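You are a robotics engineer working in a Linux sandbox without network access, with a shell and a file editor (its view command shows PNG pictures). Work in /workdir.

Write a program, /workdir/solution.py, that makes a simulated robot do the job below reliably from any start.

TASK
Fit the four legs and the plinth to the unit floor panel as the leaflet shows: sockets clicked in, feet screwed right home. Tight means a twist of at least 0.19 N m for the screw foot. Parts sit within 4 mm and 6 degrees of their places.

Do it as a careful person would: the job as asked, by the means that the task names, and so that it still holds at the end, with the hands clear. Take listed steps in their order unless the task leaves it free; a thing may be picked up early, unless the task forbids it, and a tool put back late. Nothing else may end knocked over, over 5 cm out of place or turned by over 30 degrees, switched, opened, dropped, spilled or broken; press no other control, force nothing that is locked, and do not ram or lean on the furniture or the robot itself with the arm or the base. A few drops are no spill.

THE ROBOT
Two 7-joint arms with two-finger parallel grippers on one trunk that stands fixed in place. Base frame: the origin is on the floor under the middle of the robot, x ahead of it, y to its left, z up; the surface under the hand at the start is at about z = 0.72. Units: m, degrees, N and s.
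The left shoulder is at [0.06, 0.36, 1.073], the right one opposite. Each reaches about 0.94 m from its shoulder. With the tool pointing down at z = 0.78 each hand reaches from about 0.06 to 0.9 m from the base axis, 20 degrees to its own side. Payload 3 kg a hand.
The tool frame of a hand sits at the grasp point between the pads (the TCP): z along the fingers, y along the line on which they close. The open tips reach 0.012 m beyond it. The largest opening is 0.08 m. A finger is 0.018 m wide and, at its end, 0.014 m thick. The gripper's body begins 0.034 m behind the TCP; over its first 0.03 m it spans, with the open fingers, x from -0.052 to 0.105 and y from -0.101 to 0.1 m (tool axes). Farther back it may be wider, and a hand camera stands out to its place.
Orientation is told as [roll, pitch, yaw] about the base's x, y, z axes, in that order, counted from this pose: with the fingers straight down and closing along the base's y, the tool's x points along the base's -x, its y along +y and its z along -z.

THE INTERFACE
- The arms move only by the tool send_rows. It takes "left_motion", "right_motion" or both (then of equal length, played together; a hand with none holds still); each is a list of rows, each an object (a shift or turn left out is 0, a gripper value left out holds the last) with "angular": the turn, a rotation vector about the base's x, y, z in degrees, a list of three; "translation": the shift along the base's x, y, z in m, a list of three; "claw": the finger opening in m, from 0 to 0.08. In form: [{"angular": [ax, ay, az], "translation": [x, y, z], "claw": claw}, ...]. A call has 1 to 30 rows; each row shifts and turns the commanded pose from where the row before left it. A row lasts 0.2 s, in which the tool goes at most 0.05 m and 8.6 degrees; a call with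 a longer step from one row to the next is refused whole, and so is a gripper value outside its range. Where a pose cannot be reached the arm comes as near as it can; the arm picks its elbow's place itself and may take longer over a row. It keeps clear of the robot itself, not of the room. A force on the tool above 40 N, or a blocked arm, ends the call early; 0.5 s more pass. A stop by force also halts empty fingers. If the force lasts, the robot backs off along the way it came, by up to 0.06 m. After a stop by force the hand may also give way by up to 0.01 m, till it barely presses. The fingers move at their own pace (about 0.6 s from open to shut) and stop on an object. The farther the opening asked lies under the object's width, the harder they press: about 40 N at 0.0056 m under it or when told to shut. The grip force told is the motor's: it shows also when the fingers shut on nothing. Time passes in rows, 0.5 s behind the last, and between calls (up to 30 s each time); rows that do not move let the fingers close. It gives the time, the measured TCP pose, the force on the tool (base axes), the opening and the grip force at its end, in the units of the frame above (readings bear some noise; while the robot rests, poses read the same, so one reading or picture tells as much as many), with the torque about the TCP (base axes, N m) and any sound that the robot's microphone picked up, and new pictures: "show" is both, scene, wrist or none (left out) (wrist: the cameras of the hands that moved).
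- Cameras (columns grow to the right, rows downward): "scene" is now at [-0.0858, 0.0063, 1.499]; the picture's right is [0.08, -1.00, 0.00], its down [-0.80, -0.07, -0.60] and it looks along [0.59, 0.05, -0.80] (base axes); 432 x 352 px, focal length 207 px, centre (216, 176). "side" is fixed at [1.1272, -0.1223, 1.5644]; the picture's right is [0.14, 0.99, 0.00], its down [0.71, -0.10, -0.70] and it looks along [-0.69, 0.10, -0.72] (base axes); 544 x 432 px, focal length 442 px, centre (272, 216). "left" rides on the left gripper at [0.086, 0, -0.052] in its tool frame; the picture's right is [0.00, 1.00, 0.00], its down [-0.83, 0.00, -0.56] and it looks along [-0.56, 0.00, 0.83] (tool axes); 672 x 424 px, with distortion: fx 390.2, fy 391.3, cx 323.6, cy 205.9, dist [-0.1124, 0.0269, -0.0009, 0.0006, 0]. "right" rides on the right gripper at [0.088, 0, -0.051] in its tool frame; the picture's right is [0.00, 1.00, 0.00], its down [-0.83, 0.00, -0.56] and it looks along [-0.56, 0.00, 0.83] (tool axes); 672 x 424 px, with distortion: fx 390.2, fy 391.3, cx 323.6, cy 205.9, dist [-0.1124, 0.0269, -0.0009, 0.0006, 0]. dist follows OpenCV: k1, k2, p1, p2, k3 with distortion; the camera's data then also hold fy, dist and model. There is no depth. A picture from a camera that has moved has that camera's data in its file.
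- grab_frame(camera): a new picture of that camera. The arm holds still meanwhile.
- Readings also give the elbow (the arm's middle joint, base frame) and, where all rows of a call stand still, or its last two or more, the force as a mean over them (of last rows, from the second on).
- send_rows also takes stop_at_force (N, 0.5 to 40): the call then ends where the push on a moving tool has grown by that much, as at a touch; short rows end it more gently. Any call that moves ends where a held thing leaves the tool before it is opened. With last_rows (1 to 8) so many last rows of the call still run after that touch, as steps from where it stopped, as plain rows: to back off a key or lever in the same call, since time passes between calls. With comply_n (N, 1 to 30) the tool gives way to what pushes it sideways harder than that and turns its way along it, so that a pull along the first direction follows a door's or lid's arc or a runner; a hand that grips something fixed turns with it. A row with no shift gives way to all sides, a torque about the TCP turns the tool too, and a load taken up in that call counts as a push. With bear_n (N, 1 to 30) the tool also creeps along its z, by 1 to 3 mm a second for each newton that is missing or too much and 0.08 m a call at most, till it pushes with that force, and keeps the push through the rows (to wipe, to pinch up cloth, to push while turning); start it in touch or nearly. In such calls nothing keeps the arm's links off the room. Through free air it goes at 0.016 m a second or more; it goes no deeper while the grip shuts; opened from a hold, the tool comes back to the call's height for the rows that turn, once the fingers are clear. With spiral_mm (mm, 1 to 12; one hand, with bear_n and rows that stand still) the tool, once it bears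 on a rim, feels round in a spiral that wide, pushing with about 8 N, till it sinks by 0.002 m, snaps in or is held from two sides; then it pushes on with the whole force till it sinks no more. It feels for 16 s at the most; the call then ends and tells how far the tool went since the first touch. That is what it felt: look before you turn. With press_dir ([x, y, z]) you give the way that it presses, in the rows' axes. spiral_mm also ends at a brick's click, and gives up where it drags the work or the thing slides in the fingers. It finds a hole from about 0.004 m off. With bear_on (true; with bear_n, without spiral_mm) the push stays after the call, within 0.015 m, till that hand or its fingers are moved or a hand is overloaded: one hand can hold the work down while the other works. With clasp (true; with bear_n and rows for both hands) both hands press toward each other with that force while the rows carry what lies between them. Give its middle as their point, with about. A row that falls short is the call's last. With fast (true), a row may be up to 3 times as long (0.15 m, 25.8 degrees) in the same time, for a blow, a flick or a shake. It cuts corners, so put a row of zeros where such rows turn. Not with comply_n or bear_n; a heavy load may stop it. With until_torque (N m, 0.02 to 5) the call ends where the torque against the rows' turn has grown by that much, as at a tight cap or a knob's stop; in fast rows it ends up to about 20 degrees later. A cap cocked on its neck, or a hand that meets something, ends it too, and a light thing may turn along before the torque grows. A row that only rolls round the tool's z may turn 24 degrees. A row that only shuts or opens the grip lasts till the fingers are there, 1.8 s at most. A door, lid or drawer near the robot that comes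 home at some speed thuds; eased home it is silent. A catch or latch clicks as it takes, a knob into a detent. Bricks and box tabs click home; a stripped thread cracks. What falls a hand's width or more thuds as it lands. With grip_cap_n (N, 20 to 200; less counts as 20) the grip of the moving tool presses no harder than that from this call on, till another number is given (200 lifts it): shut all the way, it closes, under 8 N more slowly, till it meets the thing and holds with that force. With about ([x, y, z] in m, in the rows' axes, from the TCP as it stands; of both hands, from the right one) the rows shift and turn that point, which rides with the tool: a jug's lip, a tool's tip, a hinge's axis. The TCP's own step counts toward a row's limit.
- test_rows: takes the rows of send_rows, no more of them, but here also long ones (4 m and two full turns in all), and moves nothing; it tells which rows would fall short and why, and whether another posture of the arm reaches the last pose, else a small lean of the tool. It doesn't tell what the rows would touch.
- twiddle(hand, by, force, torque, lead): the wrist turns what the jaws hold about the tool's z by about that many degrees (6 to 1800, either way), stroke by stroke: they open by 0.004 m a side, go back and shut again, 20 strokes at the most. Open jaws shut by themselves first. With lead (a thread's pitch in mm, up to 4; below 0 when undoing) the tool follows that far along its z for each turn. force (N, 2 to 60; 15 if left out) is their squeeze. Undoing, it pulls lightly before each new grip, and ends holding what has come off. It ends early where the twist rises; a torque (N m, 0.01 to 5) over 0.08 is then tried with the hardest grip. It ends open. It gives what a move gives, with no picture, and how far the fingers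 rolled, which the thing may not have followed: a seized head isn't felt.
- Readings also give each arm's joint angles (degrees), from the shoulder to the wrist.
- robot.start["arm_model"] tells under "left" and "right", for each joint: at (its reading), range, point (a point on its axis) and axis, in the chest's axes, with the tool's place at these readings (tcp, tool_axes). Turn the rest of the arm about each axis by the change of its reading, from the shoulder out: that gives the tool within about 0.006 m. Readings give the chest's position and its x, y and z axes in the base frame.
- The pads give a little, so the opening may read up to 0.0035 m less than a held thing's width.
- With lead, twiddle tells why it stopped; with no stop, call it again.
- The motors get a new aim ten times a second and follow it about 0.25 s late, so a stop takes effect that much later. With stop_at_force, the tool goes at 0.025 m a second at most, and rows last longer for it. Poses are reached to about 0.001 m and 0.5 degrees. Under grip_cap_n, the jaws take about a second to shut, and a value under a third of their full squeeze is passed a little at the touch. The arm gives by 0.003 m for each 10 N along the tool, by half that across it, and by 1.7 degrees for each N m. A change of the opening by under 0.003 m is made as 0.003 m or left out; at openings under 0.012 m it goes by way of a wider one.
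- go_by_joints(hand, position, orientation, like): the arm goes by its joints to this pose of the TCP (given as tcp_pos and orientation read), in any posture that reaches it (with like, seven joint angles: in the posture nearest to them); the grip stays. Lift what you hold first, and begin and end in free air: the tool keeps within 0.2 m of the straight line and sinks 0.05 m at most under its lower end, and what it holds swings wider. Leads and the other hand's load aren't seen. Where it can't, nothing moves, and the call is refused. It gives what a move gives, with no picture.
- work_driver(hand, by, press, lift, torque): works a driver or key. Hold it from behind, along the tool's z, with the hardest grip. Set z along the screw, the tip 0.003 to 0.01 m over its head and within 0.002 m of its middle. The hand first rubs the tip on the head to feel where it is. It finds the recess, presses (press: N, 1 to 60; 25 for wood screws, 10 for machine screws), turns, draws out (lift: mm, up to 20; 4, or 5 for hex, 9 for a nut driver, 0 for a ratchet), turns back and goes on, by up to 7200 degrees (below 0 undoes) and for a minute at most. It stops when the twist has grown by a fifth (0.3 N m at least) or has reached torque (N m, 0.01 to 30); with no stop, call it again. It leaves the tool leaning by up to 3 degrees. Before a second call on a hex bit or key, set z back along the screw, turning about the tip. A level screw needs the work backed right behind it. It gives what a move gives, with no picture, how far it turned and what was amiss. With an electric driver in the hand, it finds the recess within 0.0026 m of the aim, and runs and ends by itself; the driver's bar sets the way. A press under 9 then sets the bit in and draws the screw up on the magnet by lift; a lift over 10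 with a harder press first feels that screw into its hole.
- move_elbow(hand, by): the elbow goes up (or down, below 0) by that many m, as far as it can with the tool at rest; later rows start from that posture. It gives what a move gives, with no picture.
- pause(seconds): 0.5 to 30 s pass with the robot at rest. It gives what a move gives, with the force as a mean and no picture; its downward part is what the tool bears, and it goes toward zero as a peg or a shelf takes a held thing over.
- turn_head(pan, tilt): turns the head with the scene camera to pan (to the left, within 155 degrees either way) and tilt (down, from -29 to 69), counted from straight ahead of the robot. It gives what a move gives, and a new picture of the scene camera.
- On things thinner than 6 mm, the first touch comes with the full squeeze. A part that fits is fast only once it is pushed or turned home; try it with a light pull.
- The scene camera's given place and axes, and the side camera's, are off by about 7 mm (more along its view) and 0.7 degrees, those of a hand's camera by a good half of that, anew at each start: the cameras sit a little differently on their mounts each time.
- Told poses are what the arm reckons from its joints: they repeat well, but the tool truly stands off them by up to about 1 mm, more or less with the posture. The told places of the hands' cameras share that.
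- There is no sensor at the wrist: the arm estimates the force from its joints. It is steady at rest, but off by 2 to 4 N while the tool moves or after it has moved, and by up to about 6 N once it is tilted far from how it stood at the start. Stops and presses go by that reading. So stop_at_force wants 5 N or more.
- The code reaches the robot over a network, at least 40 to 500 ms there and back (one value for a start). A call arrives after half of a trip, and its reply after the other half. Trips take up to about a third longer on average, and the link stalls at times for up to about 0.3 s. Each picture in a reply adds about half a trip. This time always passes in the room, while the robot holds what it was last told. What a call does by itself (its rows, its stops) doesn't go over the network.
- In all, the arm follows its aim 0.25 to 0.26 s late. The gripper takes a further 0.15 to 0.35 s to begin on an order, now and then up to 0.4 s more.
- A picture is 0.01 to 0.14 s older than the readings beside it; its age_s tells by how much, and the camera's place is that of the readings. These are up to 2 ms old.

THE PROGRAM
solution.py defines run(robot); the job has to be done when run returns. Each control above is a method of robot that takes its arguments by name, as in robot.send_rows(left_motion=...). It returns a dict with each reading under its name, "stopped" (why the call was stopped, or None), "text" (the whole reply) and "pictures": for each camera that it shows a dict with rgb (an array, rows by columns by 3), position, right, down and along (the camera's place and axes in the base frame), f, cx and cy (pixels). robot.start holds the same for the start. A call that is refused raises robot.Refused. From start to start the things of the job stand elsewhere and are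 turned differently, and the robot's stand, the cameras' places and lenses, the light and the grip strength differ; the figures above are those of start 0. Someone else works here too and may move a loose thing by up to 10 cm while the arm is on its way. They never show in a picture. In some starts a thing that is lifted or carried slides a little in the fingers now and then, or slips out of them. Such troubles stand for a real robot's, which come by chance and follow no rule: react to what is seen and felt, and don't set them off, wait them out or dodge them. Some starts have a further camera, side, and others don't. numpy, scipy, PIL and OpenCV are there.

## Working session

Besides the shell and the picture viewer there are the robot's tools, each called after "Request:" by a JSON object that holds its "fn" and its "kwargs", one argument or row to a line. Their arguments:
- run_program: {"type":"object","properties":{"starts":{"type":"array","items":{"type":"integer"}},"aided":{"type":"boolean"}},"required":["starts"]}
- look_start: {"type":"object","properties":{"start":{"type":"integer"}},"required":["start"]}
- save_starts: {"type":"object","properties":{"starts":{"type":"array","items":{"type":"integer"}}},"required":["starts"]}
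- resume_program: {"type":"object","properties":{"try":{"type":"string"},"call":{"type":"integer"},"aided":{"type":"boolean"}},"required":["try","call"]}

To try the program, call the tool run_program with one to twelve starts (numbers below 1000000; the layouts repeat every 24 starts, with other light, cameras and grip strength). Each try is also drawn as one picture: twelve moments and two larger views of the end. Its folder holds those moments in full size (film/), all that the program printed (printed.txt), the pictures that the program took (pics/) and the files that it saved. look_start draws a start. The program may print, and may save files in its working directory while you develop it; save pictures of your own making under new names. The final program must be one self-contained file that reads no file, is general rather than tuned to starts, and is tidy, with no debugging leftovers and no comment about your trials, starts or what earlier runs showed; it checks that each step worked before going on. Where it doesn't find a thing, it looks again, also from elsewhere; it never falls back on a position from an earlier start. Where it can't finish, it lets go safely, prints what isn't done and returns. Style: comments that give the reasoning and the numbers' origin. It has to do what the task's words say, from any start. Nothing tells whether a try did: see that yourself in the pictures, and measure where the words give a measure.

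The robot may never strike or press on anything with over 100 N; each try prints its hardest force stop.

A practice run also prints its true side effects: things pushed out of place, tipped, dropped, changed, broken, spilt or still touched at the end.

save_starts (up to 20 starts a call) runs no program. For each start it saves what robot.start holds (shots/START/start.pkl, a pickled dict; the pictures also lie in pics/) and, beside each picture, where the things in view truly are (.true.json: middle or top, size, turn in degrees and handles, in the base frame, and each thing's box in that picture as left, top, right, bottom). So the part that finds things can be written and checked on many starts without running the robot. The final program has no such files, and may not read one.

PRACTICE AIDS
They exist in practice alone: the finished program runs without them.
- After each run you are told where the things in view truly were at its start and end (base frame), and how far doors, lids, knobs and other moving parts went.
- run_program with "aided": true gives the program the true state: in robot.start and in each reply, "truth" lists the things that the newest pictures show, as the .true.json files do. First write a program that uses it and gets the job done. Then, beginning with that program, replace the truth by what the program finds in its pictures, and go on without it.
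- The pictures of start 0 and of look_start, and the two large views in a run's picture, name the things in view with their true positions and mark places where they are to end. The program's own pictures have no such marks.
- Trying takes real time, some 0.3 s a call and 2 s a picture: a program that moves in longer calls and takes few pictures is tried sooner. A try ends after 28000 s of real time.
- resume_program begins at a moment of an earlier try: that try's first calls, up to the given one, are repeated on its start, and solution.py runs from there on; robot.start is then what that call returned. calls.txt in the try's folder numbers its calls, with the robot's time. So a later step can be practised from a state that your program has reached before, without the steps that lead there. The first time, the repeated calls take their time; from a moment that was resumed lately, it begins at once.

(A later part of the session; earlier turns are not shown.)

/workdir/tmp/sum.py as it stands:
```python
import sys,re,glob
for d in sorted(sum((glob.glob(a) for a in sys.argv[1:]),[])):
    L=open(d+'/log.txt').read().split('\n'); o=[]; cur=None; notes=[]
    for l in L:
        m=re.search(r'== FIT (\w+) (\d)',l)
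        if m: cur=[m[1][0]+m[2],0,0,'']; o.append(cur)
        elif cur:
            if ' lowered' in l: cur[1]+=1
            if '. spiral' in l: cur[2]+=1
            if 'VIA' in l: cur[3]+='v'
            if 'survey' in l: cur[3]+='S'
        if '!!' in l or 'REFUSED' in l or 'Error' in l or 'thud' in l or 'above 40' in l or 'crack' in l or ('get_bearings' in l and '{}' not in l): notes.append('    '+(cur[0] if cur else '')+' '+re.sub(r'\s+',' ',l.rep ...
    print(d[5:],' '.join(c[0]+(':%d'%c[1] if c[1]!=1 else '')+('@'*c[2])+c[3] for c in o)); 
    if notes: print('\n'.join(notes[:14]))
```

Request:
{"fn": "run_program", "kwargs": {
  "starts": [39,40,41,42,44,45,46,47,24,43,33,25]
}}

```text
start 39: the program ran to its end; ended at 1150 s after 561 calls; force stops 0; side effects: none; picture: runs/019_start39/film.png
truly, at the start (base frame, m): leg tube middle [0.483, -0.298, 0.791], turned -90.0 degrees; leg tube middle [0.558, -0.298, 0.791], turned -90.0 degrees; leg tube middle [0.633, -0.298, 0.791], turned -90.0 degrees; leg tube middle [0.411, -0.3, 0.791], turned -157.0 degrees; plinth clip middle [0.712, 0.416, 0.745], turned -113.0 degrees; plinth clip middle [0.685, 0.267, 0.745], turned 136.0 degrees; plinth board middle [0.588, -0.452, 0.804], turned -90.0 degrees; leg socket middle [0.478, 0.377, 0.757], turned -90.0 degrees; screw foot middle [0.409, -0.379, 0.76], turned -23.0 degrees; leg socket middle [0.478, 0.282, 0.757], turned -90.0 degrees; screw foot middle [0.54, -0.375, 0.762], turned -90.0 degrees; leg socket middle [0.608, 0.471, 0.745], turned 81.0 degrees; screw foot middle [0.622, -0.375, 0.762], turned -90.0 degrees; leg socket middle [0.588, 0.282, 0.757], turned -90.0 degrees; screw foot middle [0.704, -0.375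, 0.762], turned -90.0 degrees; unit floor panel middle [0.573, -0.013, 0.744], turned -90.0 degrees
truly, at the end (base frame, m): leg tube middle [0.655, -0.168, 0.814], turned -90.0 degrees; leg tube middle [0.492, 0.172, 0.814], turned -90.0 degrees; leg tube middle [0.491, -0.168, 0.814], turned -91.0 degrees; leg tube middle [0.656, 0.172, 0.814], turned 179.0 degrees; plinth clip middle [0.655, -0.178, 0.793], turned -91.0 degrees; plinth clip middle [0.491, -0.177, 0.793], turned -91.0 degrees; plinth board middle [0.573, -0.213, 0.822], turned -91.0 degrees; leg socket middle [0.656, 0.172, 0.762], turned -90.0 degrees; screw foot middle [0.655, -0.168, 0.867], turned -7.0 degrees; leg socket middle [0.655, -0.168, 0.762], turned -90.0 degrees; screw foot middle [0.491, -0.168, 0.867], turned -75.0 degrees; leg socket middle [0.492, 0.172, 0.763], turned 90.0 degrees; screw foot middle [0.493, 0.172, 0.867], turned -30.0 degrees; leg socket middle [0.491, -0.168, 0.763], turned -90.0 degrees; screw foot middle [0.656, 0.172, 0.867], turned 86.0 degrees
truly, parts that move: vice handle turns from 0 (shut) to 5040 (open) degrees: 1440 at the start, 1440 to 1440 on the way, 1440 at the end
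fitted 15 calls 561 t 1150 real 1490 cpu 60

start 40: the program ran to its end; ended at 1077 s after 578 calls; force stops 0; side effects: none; picture: runs/019_start40/film.png
truly, at the start (base frame, m): leg tube middle [0.433, -0.198, 0.791], turned -90.0 degrees; leg tube middle [0.383, -0.198, 0.791], turned 179.0 degrees; leg tube middle [0.583, -0.198, 0.791], turned -90.0 degrees; leg tube middle [0.658, -0.198, 0.791], turned -90.0 degrees; plinth clip middle [0.655, 0.469, 0.745], turned 79.0 degrees; plinth clip middle [0.653, 0.368, 0.745], turned 47.0 degrees; plinth board middle [0.538, -0.352, 0.804], turned -90.0 degrees; leg socket middle [0.374, 0.553, 0.749], turned 123.0 degrees; screw foot middle [0.408, -0.275, 0.762], turned -90.0 degrees; leg socket middle [0.428, 0.382, 0.757], turned -90.0 degrees; screw foot middle [0.49, -0.275, 0.762], turned -90.0 degrees; leg socket middle [0.538, 0.477, 0.757], turned -90.0 degrees; screw foot middle [0.572, -0.275, 0.762], turned -90.0 degrees; leg socket middle [0.538, 0.382, 0.757], turned -90.0 degrees; screw foot middle [0.724, -0.276, 0.739], turned -62.0 degrees; unit floor panel middle [0.523, 0.087, 0.744], turned -90.0 degrees
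truly, at the end (base frame, m): leg tube middle [0.442, -0.068, 0.814], turned -90.0 degrees; leg tube middle [0.606, 0.272, 0.814], turned 179.0 degrees; leg tube middle [0.606, -0.068, 0.814], turned -89.0 degrees; leg tube middle [0.442, 0.272, 0.814], turned -89.0 degrees; plinth clip middle [0.441, -0.077, 0.793], turned -90.0 degrees; plinth clip middle [0.606, -0.078, 0.793], turned -91.0 degrees; plinth board middle [0.523, -0.112, 0.822], turned -90.0 degrees; leg socket middle [0.442, 0.272, 0.762], turned 90.0 degrees; screw foot middle [0.606, 0.272, 0.867], turned -47.0 degrees; leg socket middle [0.606, 0.272, 0.763], turned -90.0 degrees; screw foot middle [0.442, 0.272, 0.867], turned -46.0 degrees; leg socket middle [0.442, -0.068, 0.762], turned -90.0 degrees; screw foot middle [0.606, -0.068, 0.867], turned -76.0 degrees; leg socket middle [0.606, -0.068, 0.762], turned -90.0 degrees; screw foot middle [0.442, -0.068, 0.867], turned 104.0 degrees
truly, parts that move: vice handle turns from 0 (shut) to 5040 (open) degrees: 1440 at the start, 1440 to 1440 on the way, 1440 at the end
fitted 15 calls 578 t 1077 real 1591 cpu 58

start 41: the program ran to its end; ended at 2802 s after 1942 calls; force stops 0; side effects: none; picture: runs/019_start41/film.png
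truly, at the start (base frame, m): leg tube middle [0.433, -0.298, 0.791], turned -90.0 degrees; leg tube middle [0.387, -0.294, 0.791], turned 4.0 degrees; leg tube middle [0.583, -0.298, 0.791], turned -90.0 degrees; leg tube middle [0.658, -0.298, 0.791], turned -90.0 degrees; plinth clip middle [0.715, 0.365, 0.738], turned -91.0 degrees; plinth clip middle [0.689, 0.285, 0.745], turned 0.0 degrees; plinth board middle [0.538, -0.451, 0.804], turned -90.0 degrees; leg socket middle [0.428, 0.377, 0.757], turned -90.0 degrees; screw foot middle [0.408, -0.375, 0.762], turned -90.0 degrees; leg socket middle [0.428, 0.282, 0.757], turned -90.0 degrees; screw foot middle [0.49, -0.375, 0.762], turned -90.0 degrees; leg socket middle [0.557, 0.449, 0.748], turned 120.0 degrees; screw foot middle [0.572, -0.375, 0.762], turned -90.0 degrees; leg socket middle [0.538, 0.282, 0.757], turned -90.0 degrees; screw foot middle [0.69, -0.363, 0.761], turned -154.0 degrees; unit floor panel middle [0.523, -0.013, 0.744], turned -90.0 degrees
truly, at the end (base frame, m): leg tube middle [0.441, -0.167, 0.814], turned -90.0 degrees; leg tube middle [0.606, 0.172, 0.814], turned 0.0 degrees; leg tube middle [0.429, 0.19, 0.822], turned -72.0 degrees; leg tube middle [0.605, -0.168, 0.814], turned -90.0 degrees; plinth clip middle [0.605, -0.177, 0.793], turned -90.0 degrees; plinth clip middle [0.44, -0.177, 0.793], turned -90.0 degrees; plinth board middle [0.537, -0.451, 0.804], turned -90.0 degrees; leg socket middle [0.437, 0.183, 0.771], turned -72.0 degrees; screw foot middle [0.453, -0.065, 0.778], turned -160.0 degrees; leg socket middle [0.606, 0.172, 0.762], turned -90.0 degrees; screw foot middle [0.517, 0.012, 0.772], turned 48.0 degrees; leg socket middle [0.441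, -0.167, 0.762], turned 90.0 degrees; screw foot middle [0.419, 0.198, 0.882], turned -29.0 degrees; leg socket middle [0.605, -0.168, 0.763], turned -90.0 degrees; screw foot middle [0.606, 0.172, 0.867], turned -108.0 degrees
truly, parts that move: vice handle turns from 0 (shut) to 5040 (open) degrees: 1440 at the start, 1440 to 1440 on the way, 1440 at the end
fitted 11 calls 1942 t 2802 real 4226 cpu 247

start 42: the program ran to its end; ended at 1132 s after 605 calls; force stops 0; side effects: none; picture: runs/019_start42/film.png
truly, at the start (base frame, m): leg tube middle [0.483, -0.148, 0.791], turned -90.0 degrees; leg tube middle [0.419, -0.138, 0.791], turned 20.0 degrees; leg tube middle [0.633, -0.148, 0.791], turned -90.0 degrees; leg tube middle [0.708, -0.148, 0.791], turned -90.0 degrees; plinth clip middle [0.709, 0.577, 0.745], turned 83.0 degrees; plinth clip middle [0.72, 0.419, 0.745], turned 61.0 degrees; plinth board middle [0.588, -0.302, 0.804], turned -90.0 degrees; leg socket middle [0.478, 0.527, 0.757], turned -90.0 degrees; screw foot middle [0.458, -0.225, 0.762], turned -90.0 degrees; leg socket middle [0.478, 0.432, 0.757], turned -90.0 degrees; screw foot middle [0.54, -0.225, 0.762], turned -90.0 degrees; leg socket middle [0.599, 0.587, 0.748], turned -126.0 degrees; screw foot middle [0.622, -0.225, 0.762], turned -90.0 degrees; leg socket middle [0.588, 0.432, 0.757], turned -90.0 degrees; screw foot middle [0.704, -0.225, 0.762], turned -90.0 degrees; unit floor panel middle [0.573, 0.137, 0.744], turned -90.0 degrees
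truly, at the end (base frame, m): leg tube middle [0.655, 0.322, 0.814], turned -90.0 degrees; leg tube middle [0.491, 0.322, 0.814], turned 1.0 degrees; leg tube middle [0.655, -0.018, 0.814], turned -90.0 degrees; leg tube middle [0.491, -0.019, 0.814], turned -89.0 degrees; plinth clip middle [0.655, -0.028, 0.793], turned -91.0 degrees; plinth clip middle [0.491, -0.028, 0.793], turned -91.0 degrees; plinth board middle [0.573, -0.063, 0.822], turned -90.0 degrees; leg socket middle [0.491, -0.018, 0.763], turned -90.0 degrees; screw foot middle [0.655, 0.322, 0.867], turned -54.0 degrees; leg socket middle [0.655, 0.322, 0.762], turned -90.0 degrees; screw foot middle [0.491, 0.322, 0.867], turned -86.0 degrees; leg socket middle [0.491, 0.322, 0.762], turned -90.0 degrees; screw foot middle [0.655, -0.018, 0.867], turned -54.0 degrees; leg socket middle [0.655, -0.018, 0.762], turned -90.0 degrees; screw foot middle [0.491, -0.019, 0.867], turned -45.0 degrees
fitted 15 calls 605 t 1132 real 1739 cpu 59

start 44: the program ran to its end; ended at 1208 s after 602 calls; force stops 0; side effects: none; picture: runs/019_start44/film.png
truly, at the start (base frame, m): leg tube middle [0.488, -0.181, 0.791], turned 114.0 degrees; leg tube middle [0.608, -0.198, 0.791], turned -90.0 degrees; leg tube middle [0.878, -0.18, 0.734], turned 180.0 degrees; leg tube middle [0.758, -0.198, 0.791], turned -90.0 degrees; plinth clip middle [0.762, 0.512, 0.745], turned -45.0 degrees; plinth clip middle [0.798, 0.339, 0.745], turned -83.0 degrees; plinth board middle [0.638, -0.352, 0.804], turned -90.0 degrees; leg socket middle [0.528, 0.477, 0.757], turned -90.0 degrees; screw foot middle [0.46, -0.253, 0.76], turned 63.0 degrees; leg socket middle [0.528, 0.382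, 0.757], turned -90.0 degrees; screw foot middle [0.59, -0.275, 0.762], turned -90.0 degrees; leg socket middle [0.638, 0.477, 0.757], turned -90.0 degrees; screw foot middle [0.672, -0.237, 0.76], turned 169.0 degrees; leg socket middle [0.638, 0.382, 0.757], turned -90.0 degrees; screw foot middle [0.754, -0.275, 0.762], turned -90.0 degrees; unit floor panel middle [0.623, 0.087, 0.744], turned -90.0 degrees
truly, at the end (base frame, m): leg tube middle [0.706, 0.272, 0.814], turned 90.0 degrees; leg tube middle [0.542, 0.272, 0.814], turned -89.0 degrees; leg tube middle [0.541, -0.068, 0.814], turned 0.0 degrees; leg tube middle [0.705, -0.068, 0.814], turned -89.0 degrees; plinth clip middle [0.541, -0.078, 0.793], turned -91.0 degrees; plinth clip middle [0.705, -0.078, 0.793], turned -90.0 degrees; plinth board middle [0.623, -0.113, 0.822], turned -90.0 degrees; leg socket middle [0.542, 0.272, 0.762], turned -90.0 degrees; screw foot middle [0.706, 0.272, 0.867], turned -176.0 degrees; leg socket middle [0.706, 0.272, 0.763], turned -90.0 degrees; screw foot middle [0.541, -0.068, 0.867], turned -58.0 degrees; leg socket middle [0.705, -0.068, 0.762], turned -90.0 degrees; screw foot middle [0.542, 0.272, 0.867], turned -51.0 degrees; leg socket middle [0.541, -0.068, 0.763], turned -90.0 degrees; screw foot middle [0.705, -0.068, 0.867], turned -70.0 degrees
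truly, parts that move: vice handle turns from 0 (shut) to 5040 (open) degrees: 1440 at the start, 1440 to 1440 on the way, 1440 at the end
fitted 15 calls 602 t 1208 real 1639 cpu 75

start 45: the program ran to its end; ended at 1157 s after 556 calls; force stops 0; side effects: none; picture: runs/019_start45/film.png
truly, at the start (base frame, m): leg tube middle [0.533, -0.198, 0.791], turned -90.0 degrees; leg tube middle [0.608, -0.198, 0.791], turned -90.0 degrees; leg tube middle [0.683, -0.198, 0.791], turned -90.0 degrees; leg tube middle [0.466, -0.198, 0.791], turned -141.0 degrees; plinth clip middle [0.789, 0.491, 0.745], turned 18.0 degrees; plinth clip middle [0.761, 0.374, 0.745], turned -34.0 degrees; plinth board middle [0.638, -0.352, 0.804], turned -90.0 degrees; leg socket middle [0.571, 0.545, 0.748], turned -131.0 degrees; screw foot middle [0.508, -0.275, 0.762], turned -90.0 degrees; leg socket middle [0.528, 0.382, 0.757], turned -90.0 degrees; screw foot middle [0.59, -0.275, 0.762], turned -90.0 degrees; leg socket middle [0.695, 0.535, 0.749], turned -1.0 degrees; screw foot middle [0.672, -0.275, 0.762], turned -90.0 degrees; leg socket middle [0.638, 0.382, 0.757], turned -90.0 degrees; screw foot middle [0.754, -0.275, 0.762], turned -90.0 degrees; unit floor panel middle [0.623, 0.087, 0.744], turned -90.0 degrees
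truly, at the end (base frame, m): leg tube middle [0.541, 0.272, 0.814], turned -89.0 degrees; leg tube middle [0.542, -0.068, 0.814], turned -89.0 degrees; leg tube middle [0.706, -0.068, 0.814], turned -89.0 degrees; leg tube middle [0.705, 0.272, 0.814], turned -91.0 degrees; plinth clip middle [0.542, -0.078, 0.793], turned -90.0 degrees; plinth clip middle [0.706, -0.078, 0.793], turned -90.0 degrees; plinth board middle [0.624, -0.112, 0.822], turned -90.0 degrees; leg socket middle [0.705, 0.272, 0.762], turned 90.0 degrees; screw foot middle [0.705, 0.272, 0.867], turned -48.0 degrees; leg socket middle [0.542, -0.069, 0.763], turned -90.0 degrees; screw foot middle [0.542, -0.068, 0.867], turned -77.0 degrees; leg socket middle [0.541, 0.271, 0.762], turned -90.0 degrees; screw foot middle [0.706, -0.068, 0.867], turned -53.0 degrees; leg socket middle [0.706, -0.068, 0.762], turned -90.0 degrees; screw foot middle [0.541, 0.272, 0.867], turned 17.0 degrees
truly, parts that move: vice handle turns from 0 (shut) to 5040 (open) degrees: 1440 at the start, 1440 to 1440 on the way, 1440 at the end
fitted 15 calls 556 t 1157 real 1630 cpu 59

start 46: the program ran to its end; ended at 1590 s after 831 calls; force stops 0; side effects: none; picture: runs/019_start46/film.png
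truly, at the start (base frame, m): leg tube middle [0.483, -0.198, 0.791], turned -90.0 degrees; leg tube middle [0.436, -0.196, 0.791], turned 93.0 degrees; leg tube middle [0.633, -0.198, 0.791], turned -90.0 degrees; leg tube middle [0.708, -0.198, 0.791], turned -90.0 degrees; plinth clip middle [0.759, 0.475, 0.742], turned 141.0 degrees; plinth clip middle [0.731, 0.394, 0.745], turned 79.0 degrees; plinth board middle [0.588, -0.352, 0.804], turned -90.0 degrees; leg socket middle [0.455, 0.546, 0.748], turned 162.0 degrees; screw foot middle [0.458, -0.275, 0.762], turned -90.0 degrees; leg socket middle [0.478, 0.382, 0.757], turned -90.0 degrees; screw foot middle [0.563, -0.194, 0.76], turned 165.0 degrees; leg socket middle [0.61, 0.563, 0.74], turned 83.0 degrees; screw foot middle [0.622, -0.275, 0.762], turned -90.0 degrees; leg socket middle [0.588, 0.382, 0.757], turned -90.0 degrees; screw foot middle [0.779, -0.267, 0.738], turned 26.0 degrees; unit floor panel middle [0.573, 0.087, 0.744], turned -90.0 degrees
truly, at the end (base frame, m): leg tube middle [0.491, 0.271, 0.814], turned 1.0 degrees; leg tube middle [0.655, 0.271, 0.814], turned 88.0 degrees; leg tube middle [0.491, -0.068, 0.814], turned -90.0 degrees; leg tube middle [0.655, -0.068, 0.814], turned -90.0 degrees; plinth clip middle [0.491, -0.077, 0.793], turned -90.0 degrees; plinth clip middle [0.655, -0.078, 0.793], turned -89.0 degrees; plinth board middle [0.574, -0.112, 0.822], turned -90.0 degrees; leg socket middle [0.491, 0.271, 0.762], turned 90.0 degrees; screw foot middle [0.491, 0.271, 0.867], turned -36.0 degrees; leg socket middle [0.655, 0.271, 0.762], turned -90.0 degrees; screw foot middle [0.655, 0.271, 0.867], turned -125.0 degrees; leg socket middle [0.655, -0.069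, 0.763], turned -90.0 degrees; screw foot middle [0.654, -0.068, 0.867], turned -84.0 degrees; leg socket middle [0.491, -0.069, 0.763], turned -90.0 degrees; screw foot middle [0.491, -0.068, 0.867], turned -161.0 degrees
truly, parts that move: vice handle turns from 0 (shut) to 5040 (open) degrees: 1440 at the start, 1440 to 1440 on the way, 1440 at the end
fitted 15 calls 831 t 1590 real 2427 cpu 88

start 47: the program ran to its end; ended at 1083 s after 618 calls; force stops 0; side effects: none; picture: runs/019_start47/film.png
truly, at the start (base frame, m): leg tube middle [0.483, -0.098, 0.791], turned -90.0 degrees; leg tube middle [0.558, -0.098, 0.791], turned -90.0 degrees; leg tube middle [0.633, -0.098, 0.791], turned -90.0 degrees; leg tube middle [0.708, -0.098, 0.791], turned -90.0 degrees; plinth clip middle [0.753, 0.626, 0.742], turned -162.0 degrees; plinth clip middle [0.715, 0.476, 0.745], turned 37.0 degrees; plinth board middle [0.588, -0.252, 0.804], turned -90.0 degrees; leg socket middle [0.43, 0.669, 0.745], turned 86.0 degrees; screw foot middle [0.412, -0.153, 0.76], turned -105.0 degrees; leg socket middle [0.478, 0.482, 0.757], turned -90.0 degrees; screw foot middle [0.54, -0.175, 0.762], turned -90.0 degrees; leg socket middle [0.588, 0.577, 0.757], turned -90.0 degrees; screw foot middle [0.622, -0.175, 0.762], turned -90.0 degrees; leg socket middle [0.588, 0.482, 0.757], turned -90.0 degrees; screw foot middle [0.704, -0.175, 0.762], turned -90.0 degrees; unit floor panel middle [0.573, 0.187, 0.744], turned -90.0 degrees
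truly, at the end (base frame, m): leg tube middle [0.656, 0.371, 0.814], turned -89.0 degrees; leg tube middle [0.492, 0.371, 0.814], turned -89.0 degrees; leg tube middle [0.656, 0.031, 0.814], turned -90.0 degrees; leg tube middle [0.492, 0.031, 0.814], turned -89.0 degrees; plinth clip middle [0.656, 0.022, 0.793], turned -90.0 degrees; plinth clip middle [0.492, 0.022, 0.793], turned -90.0 degrees; plinth board middle [0.575, -0.013, 0.822], turned -90.0 degrees; leg socket middle [0.492, 0.371, 0.762], turned -90.0 degrees; screw foot middle [0.656, 0.371, 0.867], turned -114.0 degrees; leg socket middle [0.656, 0.371, 0.762], turned -90.0 degrees; screw foot middle [0.492, 0.371, 0.867], turned -55.0 degrees; leg socket middle [0.492, 0.031, 0.763], turned -90.0 degrees; screw foot middle [0.492, 0.031, 0.867], turned -67.0 degrees; leg socket middle [0.656, 0.031, 0.763], turned -90.0 degrees; screw foot middle [0.656, 0.031, 0.867], turned -61.0 degrees
truly, parts that move: vice handle turns from 0 (shut) to 5040 (open) degrees: 1440 at the start, 1440 to 1440 on the way, 1440 at the end
fitted 15 calls 618 t 1083 real 1588 cpu 61

start 24: the program ran to its end; ended at 2124 s after 1185 calls; force stops 4, the hardest at 56 N; side effects: none; picture: runs/019_start24/film.png
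truly, at the start (base frame, m): leg tube middle [0.341, -0.226, 0.791], turned 156.0 degrees; leg tube middle [0.458, -0.248, 0.791], turned -90.0 degrees; leg tube middle [0.533, -0.248, 0.791], turned -90.0 degrees; leg tube middle [0.608, -0.248, 0.791], turned -90.0 degrees; plinth clip middle [0.633, 0.425, 0.745], turned 141.0 degrees; plinth clip middle [0.632, 0.304, 0.745], turned -172.0 degrees; plinth board middle [0.488, -0.401, 0.804], turned -90.0 degrees; leg socket middle [0.327, 0.504, 0.749], turned 123.0 degrees; screw foot middle [0.358, -0.325, 0.762], turned -90.0 degrees; leg socket middle [0.378, 0.332, 0.757], turned -90.0 degrees; screw foot middle [0.44, -0.325, 0.762], turned -90.0 degrees; leg socket middle [0.488, 0.427, 0.757], turned -90.0 degrees; screw foot middle [0.522, -0.325, 0.762], turned -90.0 degrees; leg socket middle [0.488, 0.332, 0.757], turned -90.0 degrees; screw foot middle [0.666, -0.314, 0.738], turned 0.0 degrees; unit floor panel middle [0.473, 0.037, 0.744], turned -90.0 degrees
truly, at the end (base frame, m): leg tube middle [0.555, 0.223, 0.815], turned -179.0 degrees; leg tube middle [0.391, -0.118, 0.814], turned -90.0 degrees; leg tube middle [0.555, -0.117, 0.814], turned -90.0 degrees; leg tube middle [0.346, 0.236, 0.774], turned -2.0 degrees; plinth clip middle [0.391, -0.128, 0.793], turned -90.0 degrees; plinth clip middle [0.555, -0.127, 0.793], turned -90.0 degrees; plinth board middle [0.488, -0.401, 0.804], turned -90.0 degrees; leg socket middle [0.348, 0.291, 0.768], turned 107.0 degrees; screw foot middle [0.555, 0.223, 0.868], turned -52.0 degrees; leg socket middle [0.555, 0.223, 0.763], turned -90.0 degrees; screw foot middle [0.471, 0.158, 0.778], turned 140.0 degrees; leg socket middle [0.392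, -0.117, 0.762], turned -90.0 degrees; screw foot middle [0.343, 0.175, 0.779], turned -158.0 degrees; leg socket middle [0.556, -0.117, 0.762], turned -90.0 degrees; screw foot middle [0.418, 0.285, 0.77], turned -163.0 degrees
truly, parts that move: vice handle turns from 0 (shut) to 5040 (open) degrees: 1440 at the start, 1440 to 1440 on the way, 1440 at the end
fitted 11 calls 1185 t 2124 real 2990 cpu 181

start 43: the program ran to its end; ended at 982 s after 512 calls; force stops 0; side effects: none; picture: runs/019_start43/film.png
truly, at the start (base frame, m): leg tube middle [0.471, -0.231, 0.791], turned 175.0 degrees; leg tube middle [0.608, -0.248, 0.791], turned -90.0 degrees; leg tube middle [0.683, -0.248, 0.791], turned -90.0 degrees; leg tube middle [0.758, -0.248, 0.791], turned -90.0 degrees; plinth clip middle [0.736, 0.486, 0.745], turned 129.0 degrees; plinth clip middle [0.748, 0.352, 0.745], turned -92.0 degrees; plinth board middle [0.638, -0.401, 0.804], turned -90.0 degrees; leg socket middle [0.528, 0.427, 0.757], turned -90.0 degrees; screw foot middle [0.461, -0.331, 0.76], turned 60.0 degrees; leg socket middle [0.528, 0.332, 0.757], turned -90.0 degrees; screw foot middle [0.59, -0.325, 0.762], turned -90.0 degrees; leg socket middle [0.638, 0.427, 0.757], turned -90.0 degrees; screw foot middle [0.672, -0.325, 0.762], turned -90.0 degrees; leg socket middle [0.638, 0.332, 0.757], turned -90.0 degrees; screw foot middle [0.754, -0.325, 0.762], turned -90.0 degrees; unit floor panel middle [0.623, 0.037, 0.744], turned -90.0 degrees
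truly, at the end (base frame, m): leg tube middle [0.705, 0.222, 0.814], turned -91.0 degrees; leg tube middle [0.705, -0.118, 0.814], turned -91.0 degrees; leg tube middle [0.541, 0.222, 0.814], turned -90.0 degrees; leg tube middle [0.541, -0.118, 0.814], turned -90.0 degrees; plinth clip middle [0.541, -0.127, 0.793], turned -90.0 degrees; plinth clip middle [0.705, -0.127, 0.793], turned -91.0 degrees; plinth board middle [0.623, -0.161, 0.822], turned -90.0 degrees; leg socket middle [0.541, 0.222, 0.762], turned -90.0 degrees; screw foot middle [0.705, 0.222, 0.867], turned 110.0 degrees; leg socket middle [0.705, 0.222, 0.762], turned -90.0 degrees; screw foot middle [0.541, -0.118, 0.867], turned -68.0 degrees; leg socket middle [0.705, -0.118, 0.763], turned -90.0 degrees; screw foot middle [0.541, 0.222, 0.867], turned -55.0 degrees; leg socket middle [0.541, -0.118, 0.763], turned -90.0 degrees; screw foot middle [0.705, -0.118, 0.867], turned -64.0 degrees
truly, parts that move: vice handle turns from 0 (shut) to 5040 (open) degrees: 1440 at the start, 1440 to 1440 on the way, 1440 at the end
fitted 15 calls 512 t 982 real 1395 cpu 51

start 33: the program ran to its end; ended at 1086 s after 620 calls; force stops 1, the hardest at 40 N; side effects: none; picture: runs/019_start33/film.png
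truly, at the start (base frame, m): leg tube middle [0.533, -0.098, 0.791], turned -90.0 degrees; leg tube middle [0.608, -0.098, 0.791], turned -90.0 degrees; leg tube middle [0.683, -0.098, 0.791], turned -90.0 degrees; leg tube middle [0.873, -0.061, 0.734], turned -139.0 degrees; plinth clip middle [0.804, 0.632, 0.738], turned -41.0 degrees; plinth clip middle [0.752, 0.498, 0.745], turned -93.0 degrees; plinth board middle [0.638, -0.252, 0.804], turned -90.0 degrees; leg socket middle [0.528, 0.577, 0.757], turned -90.0 degrees; screw foot middle [0.462, -0.128, 0.76], turned -48.0 degrees; leg socket middle [0.528, 0.482, 0.757], turned -90.0 degrees; screw foot middle [0.59, -0.175, 0.762], turned -90.0 degrees; leg socket middle [0.708, 0.593, 0.755], turned 153.0 degrees; screw foot middle [0.672, -0.175, 0.762], turned -90.0 degrees; leg socket middle [0.638, 0.482, 0.757], turned -90.0 degrees; screw foot middle [0.754, -0.175, 0.762], turned -90.0 degrees; unit floor panel middle [0.623, 0.187, 0.744], turned -90.0 degrees
truly, at the end (base frame, m): leg tube middle [0.705, 0.371, 0.814], turned -89.0 degrees; leg tube middle [0.541, 0.371, 0.814], turned -90.0 degrees; leg tube middle [0.705, 0.031, 0.814], turned -89.0 degrees; leg tube middle [0.541, 0.031, 0.814], turned -90.0 degrees; plinth clip middle [0.541, 0.022, 0.793], turned -89.0 degrees; plinth clip middle [0.705, 0.022, 0.793], turned -89.0 degrees; plinth board middle [0.625, -0.014, 0.822], turned -90.0 degrees; leg socket middle [0.705, 0.371, 0.762], turned -90.0 degrees; screw foot middle [0.705, 0.371, 0.867], turned -25.0 degrees; leg socket middle [0.541, 0.031, 0.763], turned -90.0 degrees; screw foot middle [0.541, 0.371, 0.867], turned -34.0 degrees; leg socket middle [0.541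, 0.371, 0.762], turned 90.0 degrees; screw foot middle [0.541, 0.031, 0.867], turned -51.0 degrees; leg socket middle [0.705, 0.031, 0.762], turned -90.0 degrees; screw foot middle [0.705, 0.031, 0.867], turned -78.0 degrees
truly, parts that move: vice handle turns from 0 (shut) to 5040 (open) degrees: 1440 at the start, 1440 to 1440 on the way, 1440 at the end
fitted 15 calls 620 t 1086 real 1534 cpu 64

start 25: the program ran to its end; ended at 1234 s after 678 calls; force stops 0; side effects: none; picture: runs/019_start25/film.png
truly, at the start (base frame, m): leg tube middle [0.583, -0.098, 0.791], turned -90.0 degrees; leg tube middle [0.658, -0.098, 0.791], turned -90.0 degrees; leg tube middle [0.733, -0.098, 0.791], turned -90.0 degrees; leg tube middle [0.528, -0.098, 0.791], turned -58.0 degrees; plinth clip middle [0.829, 0.638, 0.744], turned -167.0 degrees; plinth clip middle [0.839, 0.449, 0.745], turned -91.0 degrees; plinth board middle [0.688, -0.252, 0.804], turned -90.0 degrees; leg socket middle [0.549, 0.637, 0.748], turned -127.0 degrees; screw foot middle [0.511, -0.195, 0.76], turned -176.0 degrees; leg socket middle [0.578, 0.482, 0.757], turned -90.0 degrees; screw foot middle [0.64, -0.175, 0.762], turned -90.0 degrees; leg socket middle [0.688, 0.577, 0.757], turned -90.0 degrees; screw foot middle [0.722, -0.175, 0.762], turned -90.0 degrees; leg socket middle [0.688, 0.482, 0.757], turned -90.0 degrees; screw foot middle [0.804, -0.175, 0.762], turned -90.0 degrees; unit floor panel middle [0.673, 0.187, 0.744], turned -90.0 degrees
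truly, at the end (base frame, m): leg tube middle [0.755, 0.371, 0.814], turned -91.0 degrees; leg tube middle [0.755, 0.031, 0.814], turned -89.0 degrees; leg tube middle [0.591, 0.031, 0.814], turned -90.0 degrees; leg tube middle [0.591, 0.371, 0.814], turned -1.0 degrees; plinth clip middle [0.592, 0.022, 0.793], turned -89.0 degrees; plinth clip middle [0.756, 0.022, 0.793], turned -88.0 degrees; plinth board middle [0.675, -0.014, 0.822], turned -90.0 degrees; leg socket middle [0.591, 0.371, 0.762], turned -90.0 degrees; screw foot middle [0.755, 0.371, 0.867], turned -121.0 degrees; leg socket middle [0.755, 0.371, 0.762], turned -90.0 degrees; screw foot middle [0.591, 0.371, 0.867], turned -53.0 degrees; leg socket middle [0.591, 0.031, 0.763], turned -90.0 degrees; screw foot middle [0.755, 0.031, 0.867], turned -14.0 degrees; leg socket middle [0.755, 0.031, 0.762], turned -90.0 degrees; screw foot middle [0.592, 0.031, 0.867], turned -60.0 degrees
truly, parts that move: vice handle turns from 0 (shut) to 5040 (open) degrees: 1440 at the start, 1440 to 1440 on the way, 1440 at the end
fitted 15 calls 678 t 1233 real 1771 cpu 60
```

```bash
cd /workdir; python3 tmp/sum.py 'runs/019*'
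```

```text
019_start24 s0 s1 s2@ s3 t2 t3@ t0 t1@ c0 c1 f2 f3:102SSSS
    f3  363 737s !! the foot does not seem to be in its place.
    f3  490 927s !! the foot does not go in.
    f3  625 1132s !! the foot does not go in.
    f3  759 1336s !! the foot does not go in.
    f3  892 1539s !! the foot does not go in.
    f3  897 1548s . send_rows ['heard: thud']
    f3  930 1609s !! the foot sits askew in the hand.
    f3 1060 1801s !! the foot does not go in.
    f3 1095 1871s . send_rows ['heard: thud']
    f3 1109 1896s !! the foot does not seem to be in its place.
    f3 1184 2121s !! Stopping: no foot could be fitted.
    f3 1185 2124s !! Not fitted: 3 x foot, 1 x plinth.
019_start25 s0@ s1@ s2 s3 t2@ t3 t0 t1@ c0:2v c1 f2 f3 f0 f1 p0
    p0  678 1233s !! All parts are fitted.
019_start33 s0@ s1 s2@ s3 t2 t3@ t0@ t1:2v c0 c1 f2 f3 f0 f1 p0
    p0  620 1086s !! All parts are fitted.
019_start39 s0 s1 s2 s3:2v t2@ t3@ t0 t1 c0 c1 f2 f3 f0 f1 p0
    c1  274 564s REFUSED go_by_joints it found no way there; nothing moved
    p0  561 1150s !! All parts are fitted.
019_start40 s0 s1@ s2@ s3@ t2 t3@ t0 t1@ c0:2 c1 f2 f3 f0 f1 p0
    p0  578 1077s !! All parts are fitted.
019_start41 s0@ s1 s2 s3 t2 t3 t0 t1@ c0 c1 f2 f3:221SS
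    f3  363 650s !! the foot does not seem to be in its place.
    f3  570 962s !! the foot does not go in.
    f3  783 1293s !! the foot does not go in.
    f3  910 1458s !! the foot does not go in.
    f3 1037 1617s !! the foot does not go in.
    f3 1164 1790s !! the foot does not go in.
    f3 1292 1957s !! the foot does not go in.
    f3 1420 2118s !! the foot does not go in.
    f3 1547 2287s !! the foot does not go in.
    f3 1676 2453s !! the foot does not go in.
    f3 1804 2617s !! the foot does not go in.
    f3 1932 2780s !! the foot does not go in.
    f3 1932 2780s !! Stopping: no foot could be fitted.
    f3 1942 2802s !! Not fitted: 3 x foot, 1 x plinth.
019_start42 s0 s1@ s2@ s3@ t2@ t3 t0 t1:7@@@@@@ c0 c1:3 f2 f3 f0 f1 p0
    p0  605 1132s !! All parts are fitted.
019_start43 s0 s1@ s2@ s3 t2 t3 t0 t1 c0 c1 f2 f3 f0 f1 p0
    c1  247 467s REFUSED go_by_joints it found no way there; nothing moved
    p0  512 982s !! All parts are fitted.
019_start44 s0 s1 s2@ s3 t2@ t3 t0@ t1:2@v c0 c1 f2 f3 f0 f1 p0
    p0  573 1150s !! the plinth slipped in the right hand.
    p0  602 1208s !! All parts are fitted.
019_start45 s0@ s1@ s2@ s3 t2 t3 t0 t1 c0:3 c1 f2 f3 f0 f1 p0
    p0  556 1157s !! All parts are fitted.
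019_start46 s0@ s1@ s2@ s3 t2@ t3 t0 t1 c0:4vv c1:3 f2 f3 f0 f1:21 p0:5@@@@
    s3  138 270s !! the socket slipped in the left hand.
    c0  248 482s !! the fingers missed the clip.
    f1  690 1276s !! the foot does not go in.
    p0  831 1590s !! All parts are fitted.
019_start47 s0@ s1 s2@ s3:2v t2 t3 t0@ t1 c0:2 c1:3 f2 f3 f0 f1 p0
    c0  244 444s !! the clip is not where it was.
    p0  618 1083s !! All parts are fitted.
```

```bash
cd /workdir; for s in 24 41; do echo == $s; awk '/FIT foot 3/,/does not seem/' runs/019_start$s/log.txt | cut -c1-170; done; grep -A14 'FIT socket 3' runs/019_start41/log.txt | cut -c1-160
```

```text
== 24
 333  678s == FIT foot 3 real 915
 333  678s   plan right direct from [  48.6 -361.8    9.2] tilt 1 tool 1/0 c1.6 w55
 336  684s    come_to foot q0.66 moved [ 0.3 -0.2  0.1] [0.1 0.5 0.5] 
 339  690s    homed True [-0.1 -1.   0. ] [ 0.1 -0.2  0.3]
 341  695s    taken w54.7
 344  700s    measure foot True q0.55 moved [ 0.2 -0.7 -0.1] [0.3 0.1 1. ] 
 344  700s    sight [ 0.7  0.2 -0. ] hold [ 1.  -0.8 45.9]
 347  706s    homed True [-0.5 -0.4  0.2] [-0.1 -0.1  0.1]
 348  711s    lowered False [-0.1  0.1  2.8] [0.3 0.  0.1]
 348  711s    let_in foot True 1 [-0.1  0.3  9.8] [0.3 0.  0.1]
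 351  716s    confirm foot q0.32 moved [-0.1  0.1  0.5] [ 0.2  0.  -0.2] 
 363  737s    look_round missing {}
 363  737s !! Trying again: the foot does not seem to be in its place.
== 41
 332  596s == FIT foot 3 real 797
 332  596s   plan right direct from [  49.  -361.8    9. ] tilt 1 tool 1/0 c1.5 w55
 336  605s    come_to foot q0.65 moved [ 0.1 -0.6  0.2] [0.  0.2 0. ] 
 339  610s    homed True [0.3 0.1 0.2] [-0.1 -0.   0.2]
 341  615s    taken w54.6
 344  619s    measure foot True q0.51 moved [ 0.6 -0.3 -0.2] [ 0.1  0.1 -0.1] 
 344  619s    sight [ 1.1  0.4 -0.1] hold [ 0.6 -0.4 45.5]
 347  624s    homed True [ 0.8 -1.1 -0.7] [-0.2 -0.1  0. ]
 348  628s    lowered False [0.2 0.6 2.7] [-0.2  0.   0. ]
 348  628s    let_in foot True 1 [0.1 0.5 9.7] [-0.2  0.   0. ]
 351  633s    confirm foot q0.26 moved [0.5 0.3 0.4] [ 0.2 -0.1  0.2] 
 363  650s    look_round missing {'foot': 1}
 363  650s !! Trying again: the foot does not seem to be in its place.
 124  218s == FIT socket 3 real 322
 124  218s   plan left direct from [-95.3 390.5   3.1] tilt 0 tool 0/0 c2.5 w40
 127  221s    come_to socket q0.70 moved [0.1 0.3 0.5] [ 0.5 -0.2  0.1] 
 130  226s    homed True [-0.5  0.1  0.3] [ 0.3 -0.  -0.1]
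 132  231s    taken w40.0
 134  233s    measure socket True q0.65 moved [-0.8 -0.2  0. ] [-0.  0. -0.] 
 134  233s    sight [ 0.3 -0.5  0.2] hold [-0.9 -0.2 31.8]
 137  238s    homed True [-0.4 -0.1 -0. ] [-0.2 -0.1  0. ]
 138  240s    lowered False [0.2 0.1 2.8] [ 0.1  0.5 -0.1]
 138  240s    let_in socket True 1 [-0.1  0.2  6.8] [ 0.1  0.5 -0.1]
 139  243s     . send_rows  ['heard: snap']
 143  250s    confirm socket q0.68 moved [0.9 0.5 0.9] [ 0.2 -0.  -0.2] 
 143  250s == FIT tube 2 real 379
 143  250s   plan left direct from [-136.1 -281.2   38.3] tilt 0 tool 0/0 c0.3 w27
 146  256s    come_to tube q0.67 moved [-0.5  0.5 -2.1] [-0.1 -0.2  0.1] 
```

```bash
cd /workdir; for s in 24 41; do echo == $s; grep -A22 'does not seem' runs/019_start$s/log.txt | head -24| cut -c1-170; done; grep -h 'confirm foot' runs/019*/log.txt | awk '{print $5}' | sort | uniq -c | awk '{printf "%s:%s ",$2,$1}'; cat tmp/v.py
```

```text
== 24
 363  737s !! Trying again: the foot does not seem to be in its place.
 373  760s    look_round missing {}
 373  760s   plan right direct from [ -33.6 -361.8    9.3] tilt 0 tool 0/0 c1.6 w55
 378  771s    come_to foot q0.68 moved [ 0.1 -0.4  0.1] [-0.  -0.1  0.2] 
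 381  777s    homed True [ 0.6  0.1 -0.3] [ 0.3 -0.1  0.1]
 383  782s    taken w54.2
 386  786s    measure foot True q0.48 moved [-0.8 -0.6 -0.1] [ 0.2 -3.7 -0.4] 
 386  786s    sight [-0.7  0.5 -0. ] hold [-2.2 -0.7 45.4]
 388  788s    measure foot True q0.54 moved [ 0.1  0.  -0. ] [-0.1 -0.2 -0.3] 
 388  788s    sight [ 0.1 -0.2  0. ] hold [-2.2 -0.6 45.4]
 391  792s    homed False [0.2 1.3 8.8] [-0.3 -0.2 -0.2]
 392  794s    lowered False [-0.3  0.8 32.9] [-0.2 -0.2 -0.2]
 393  795s    let_in foot False 1 [ 0.1 -0.1 43.2] [-0.2 -0.2 -0.3]
 395  797s    measure foot True q0.53 moved [-0.   0.1 -0.1] [ 0.1  0.2 -0.1] 
 395  797s    sight [0.2 0.1 0. ] hold [-2.2 -0.6 45.2]
 398  801s    homed False [1.2 0.8 8.8] [ 0.1 -0.3 -0.1]
 399  803s    lowered False [ 0.7  0.5 32.8] [ 0.1  0.  -0. ]
 400  804s    let_in foot False 1 [ 0.7  0.3 43.2] [-0.   0.  -0.1]
 402  806s    measure foot True q0.53 moved [ 0.2 -0.3  0.4] [-0.   0.3 -0.2] 
 402  806s    sight [0.  0.1 0. ] hold [-1.9 -0.9 45.7]
 405  810s    homed False [1.  1.2 8.4] [ 0.4 -0.1 -0.1]
 406  812s    lowered False [ 0.7  1.3 32.6] [-0.2 -0.2 -0.2]
 410  817s    homed True [-0.2 -0.4  0.2] [ 0.1 -0.3 -0.1]
--
== 41
 363  650s !! Trying again: the foot does not seem to be in its place.
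 373  670s    look_round missing {'foot': 1}
 455  812s    survey missing {'foot': 1}
 455  812s   plan right direct from [ -32.9 -362.1    9. ] tilt 1 tool 1/0 c1.7 w55
 460  834s    come_to foot q0.65 moved [-0.2 -0.1  0.2] [ 0.6  0.2 -0.2] 
 463  839s    homed True [0.1 0.5 0.4] [-0.1 -0.1  0.1]
 465  844s    taken w54.8
 468  847s    measure foot True q0.46 moved [-4.  -0.2 -1.2] [ -0.1 -14.8  -0.3] 
 468  847s    sight [-0.4  0.3 -0. ] hold [-11.3  -0.2  44.1]
 470  849s    measure foot True q0.55 moved [-4.8  0.1 -2.1] [  0.3 -14.3  -0.2] 
 470  849s    sight [-0.5  0.3 -0. ] hold [-21.9  -0.2  39.8]
 472  852s    homed False [ 1.2  0.3 11.9] [-0.   0.1 -0.3]
 473  854s    lowered False [ 0.7  0.2 35.7] [-0.1 -0.  -0.2]
 474  855s    let_in foot False 1 [-0.6 -0.  46.4] [ 0.1  0.4 -0.1]
 476  856s    measure foot True q0.56 moved [-4.1 -0.2 -3.1] [ -0.4 -14.1  -0.7] 
 476  856s    sight [-0.4 -0.  -0. ] hold [-30.9  -0.   33. ]
 478  858s    measure foot True q0.62 moved [-0.5 -0.1 -0.6] [ 0.2 -2.8  0.3] 
 478  858s    sight [0. 0. 0.] hold [-32.3  -0.3  31.6]
 480  861s    homed False [ 0.1  0.2 11.3] [0.  0.  0.1]
 481  862s    lowered False [ 0.1  0.5 35.3] [-0.1 -0.1  0.3]
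 482  863s    let_in foot False 1 [-0.8 -0.4 46. ] [ 0.  -0.1  0.3]
 484  864s    measure foot True q0.59 moved [-0.7 -0.1 -1.7] [-0.1 -3.1 -0.3] 
 484  864s    sight [0. 0. 0.] hold [-33.9  -0.3  28.8]
q0.02:1 q0.26:1 q0.32:1 q0.46:2 q0.49:1 q0.51:1 q0.52:2 q0.53:1 q0.54:2 q0.56:3 q0.57:1 q0.58:5 q0.60:3 q0.61:1 q0.62:3 q0.63:4 q0.64:1 q0.65:6 q0.66:2 q0.67:11 q0.68:11 q0.69:2 q0.70:6 q0.71:3 q0.72:5 q0.73:2 q0.74:2 q0.78:1 q0.79:1 q0.80:1 q0.82:1 exec(open('/workdir/dev/lib.py').read())
# v.py cols scale files : draws the fitted edges
cols,sc=int(sys.argv[1]),float(sys.argv[2]); ims=[]
for f in sys.argv[3:]:
    v=load_view(f); im=draw_edges(v,v.parts[:1],sc=sc)
    for p in v.project(carry(v.fingers.pose,v.fingers.shape.points)): cv2.circle(im,tuple(np.round((p+.5)*sc-.5).astype(int)),0,(0,200,0),-1)
    cv2.putText(im,f.split('/')[-2][4:]+' '+f.split('/')[-1][:-4],(5,15),0,0.5,(255,0,0)); ims.append(im)
mont(ims,cols,'/workdir/tmp/a.png')
```

```bash
cd /workdir; grep -H 'confirm foot q0.[0-4]' runs/019*/log.txt | cut -c1-130; python3 tmp/v.py 2 1 runs/019_start24/v0351_confirm.pkl runs/019_start41/v0351_confirm.pkl runs/019_start41/v0470_measure.pkl runs/019_start41/v0468_measure.pkl
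```

```text
runs/019_start24/log.txt: 351  716s    confirm foot q0.32 moved [-0.1  0.1  0.5] [ 0.2  0.  -0.2] 
runs/019_start24/log.txt:1097 1874s    confirm foot q0.02 moved [-1.4  2.6 -1.6] [-1.2 -0.9 -0. ] 
runs/019_start40/log.txt: 429  830s    confirm foot q0.46 moved [0.3 0.1 0.3] [ 0.1 -0.3 -0. ] 
runs/019_start41/log.txt: 351  633s    confirm foot q0.26 moved [0.5 0.3 0.4] [ 0.2 -0.1  0.2] 
runs/019_start45/log.txt: 298  643s    confirm foot q0.46 moved [-0.4  0.4  0.5] [ 0.2 -0.1 -0.3] 
runs/019_start45/log.txt: 467  981s    confirm foot q0.49 moved [-0.   0.8 -1. ] [-0.3 -0.4  0. ] 
```

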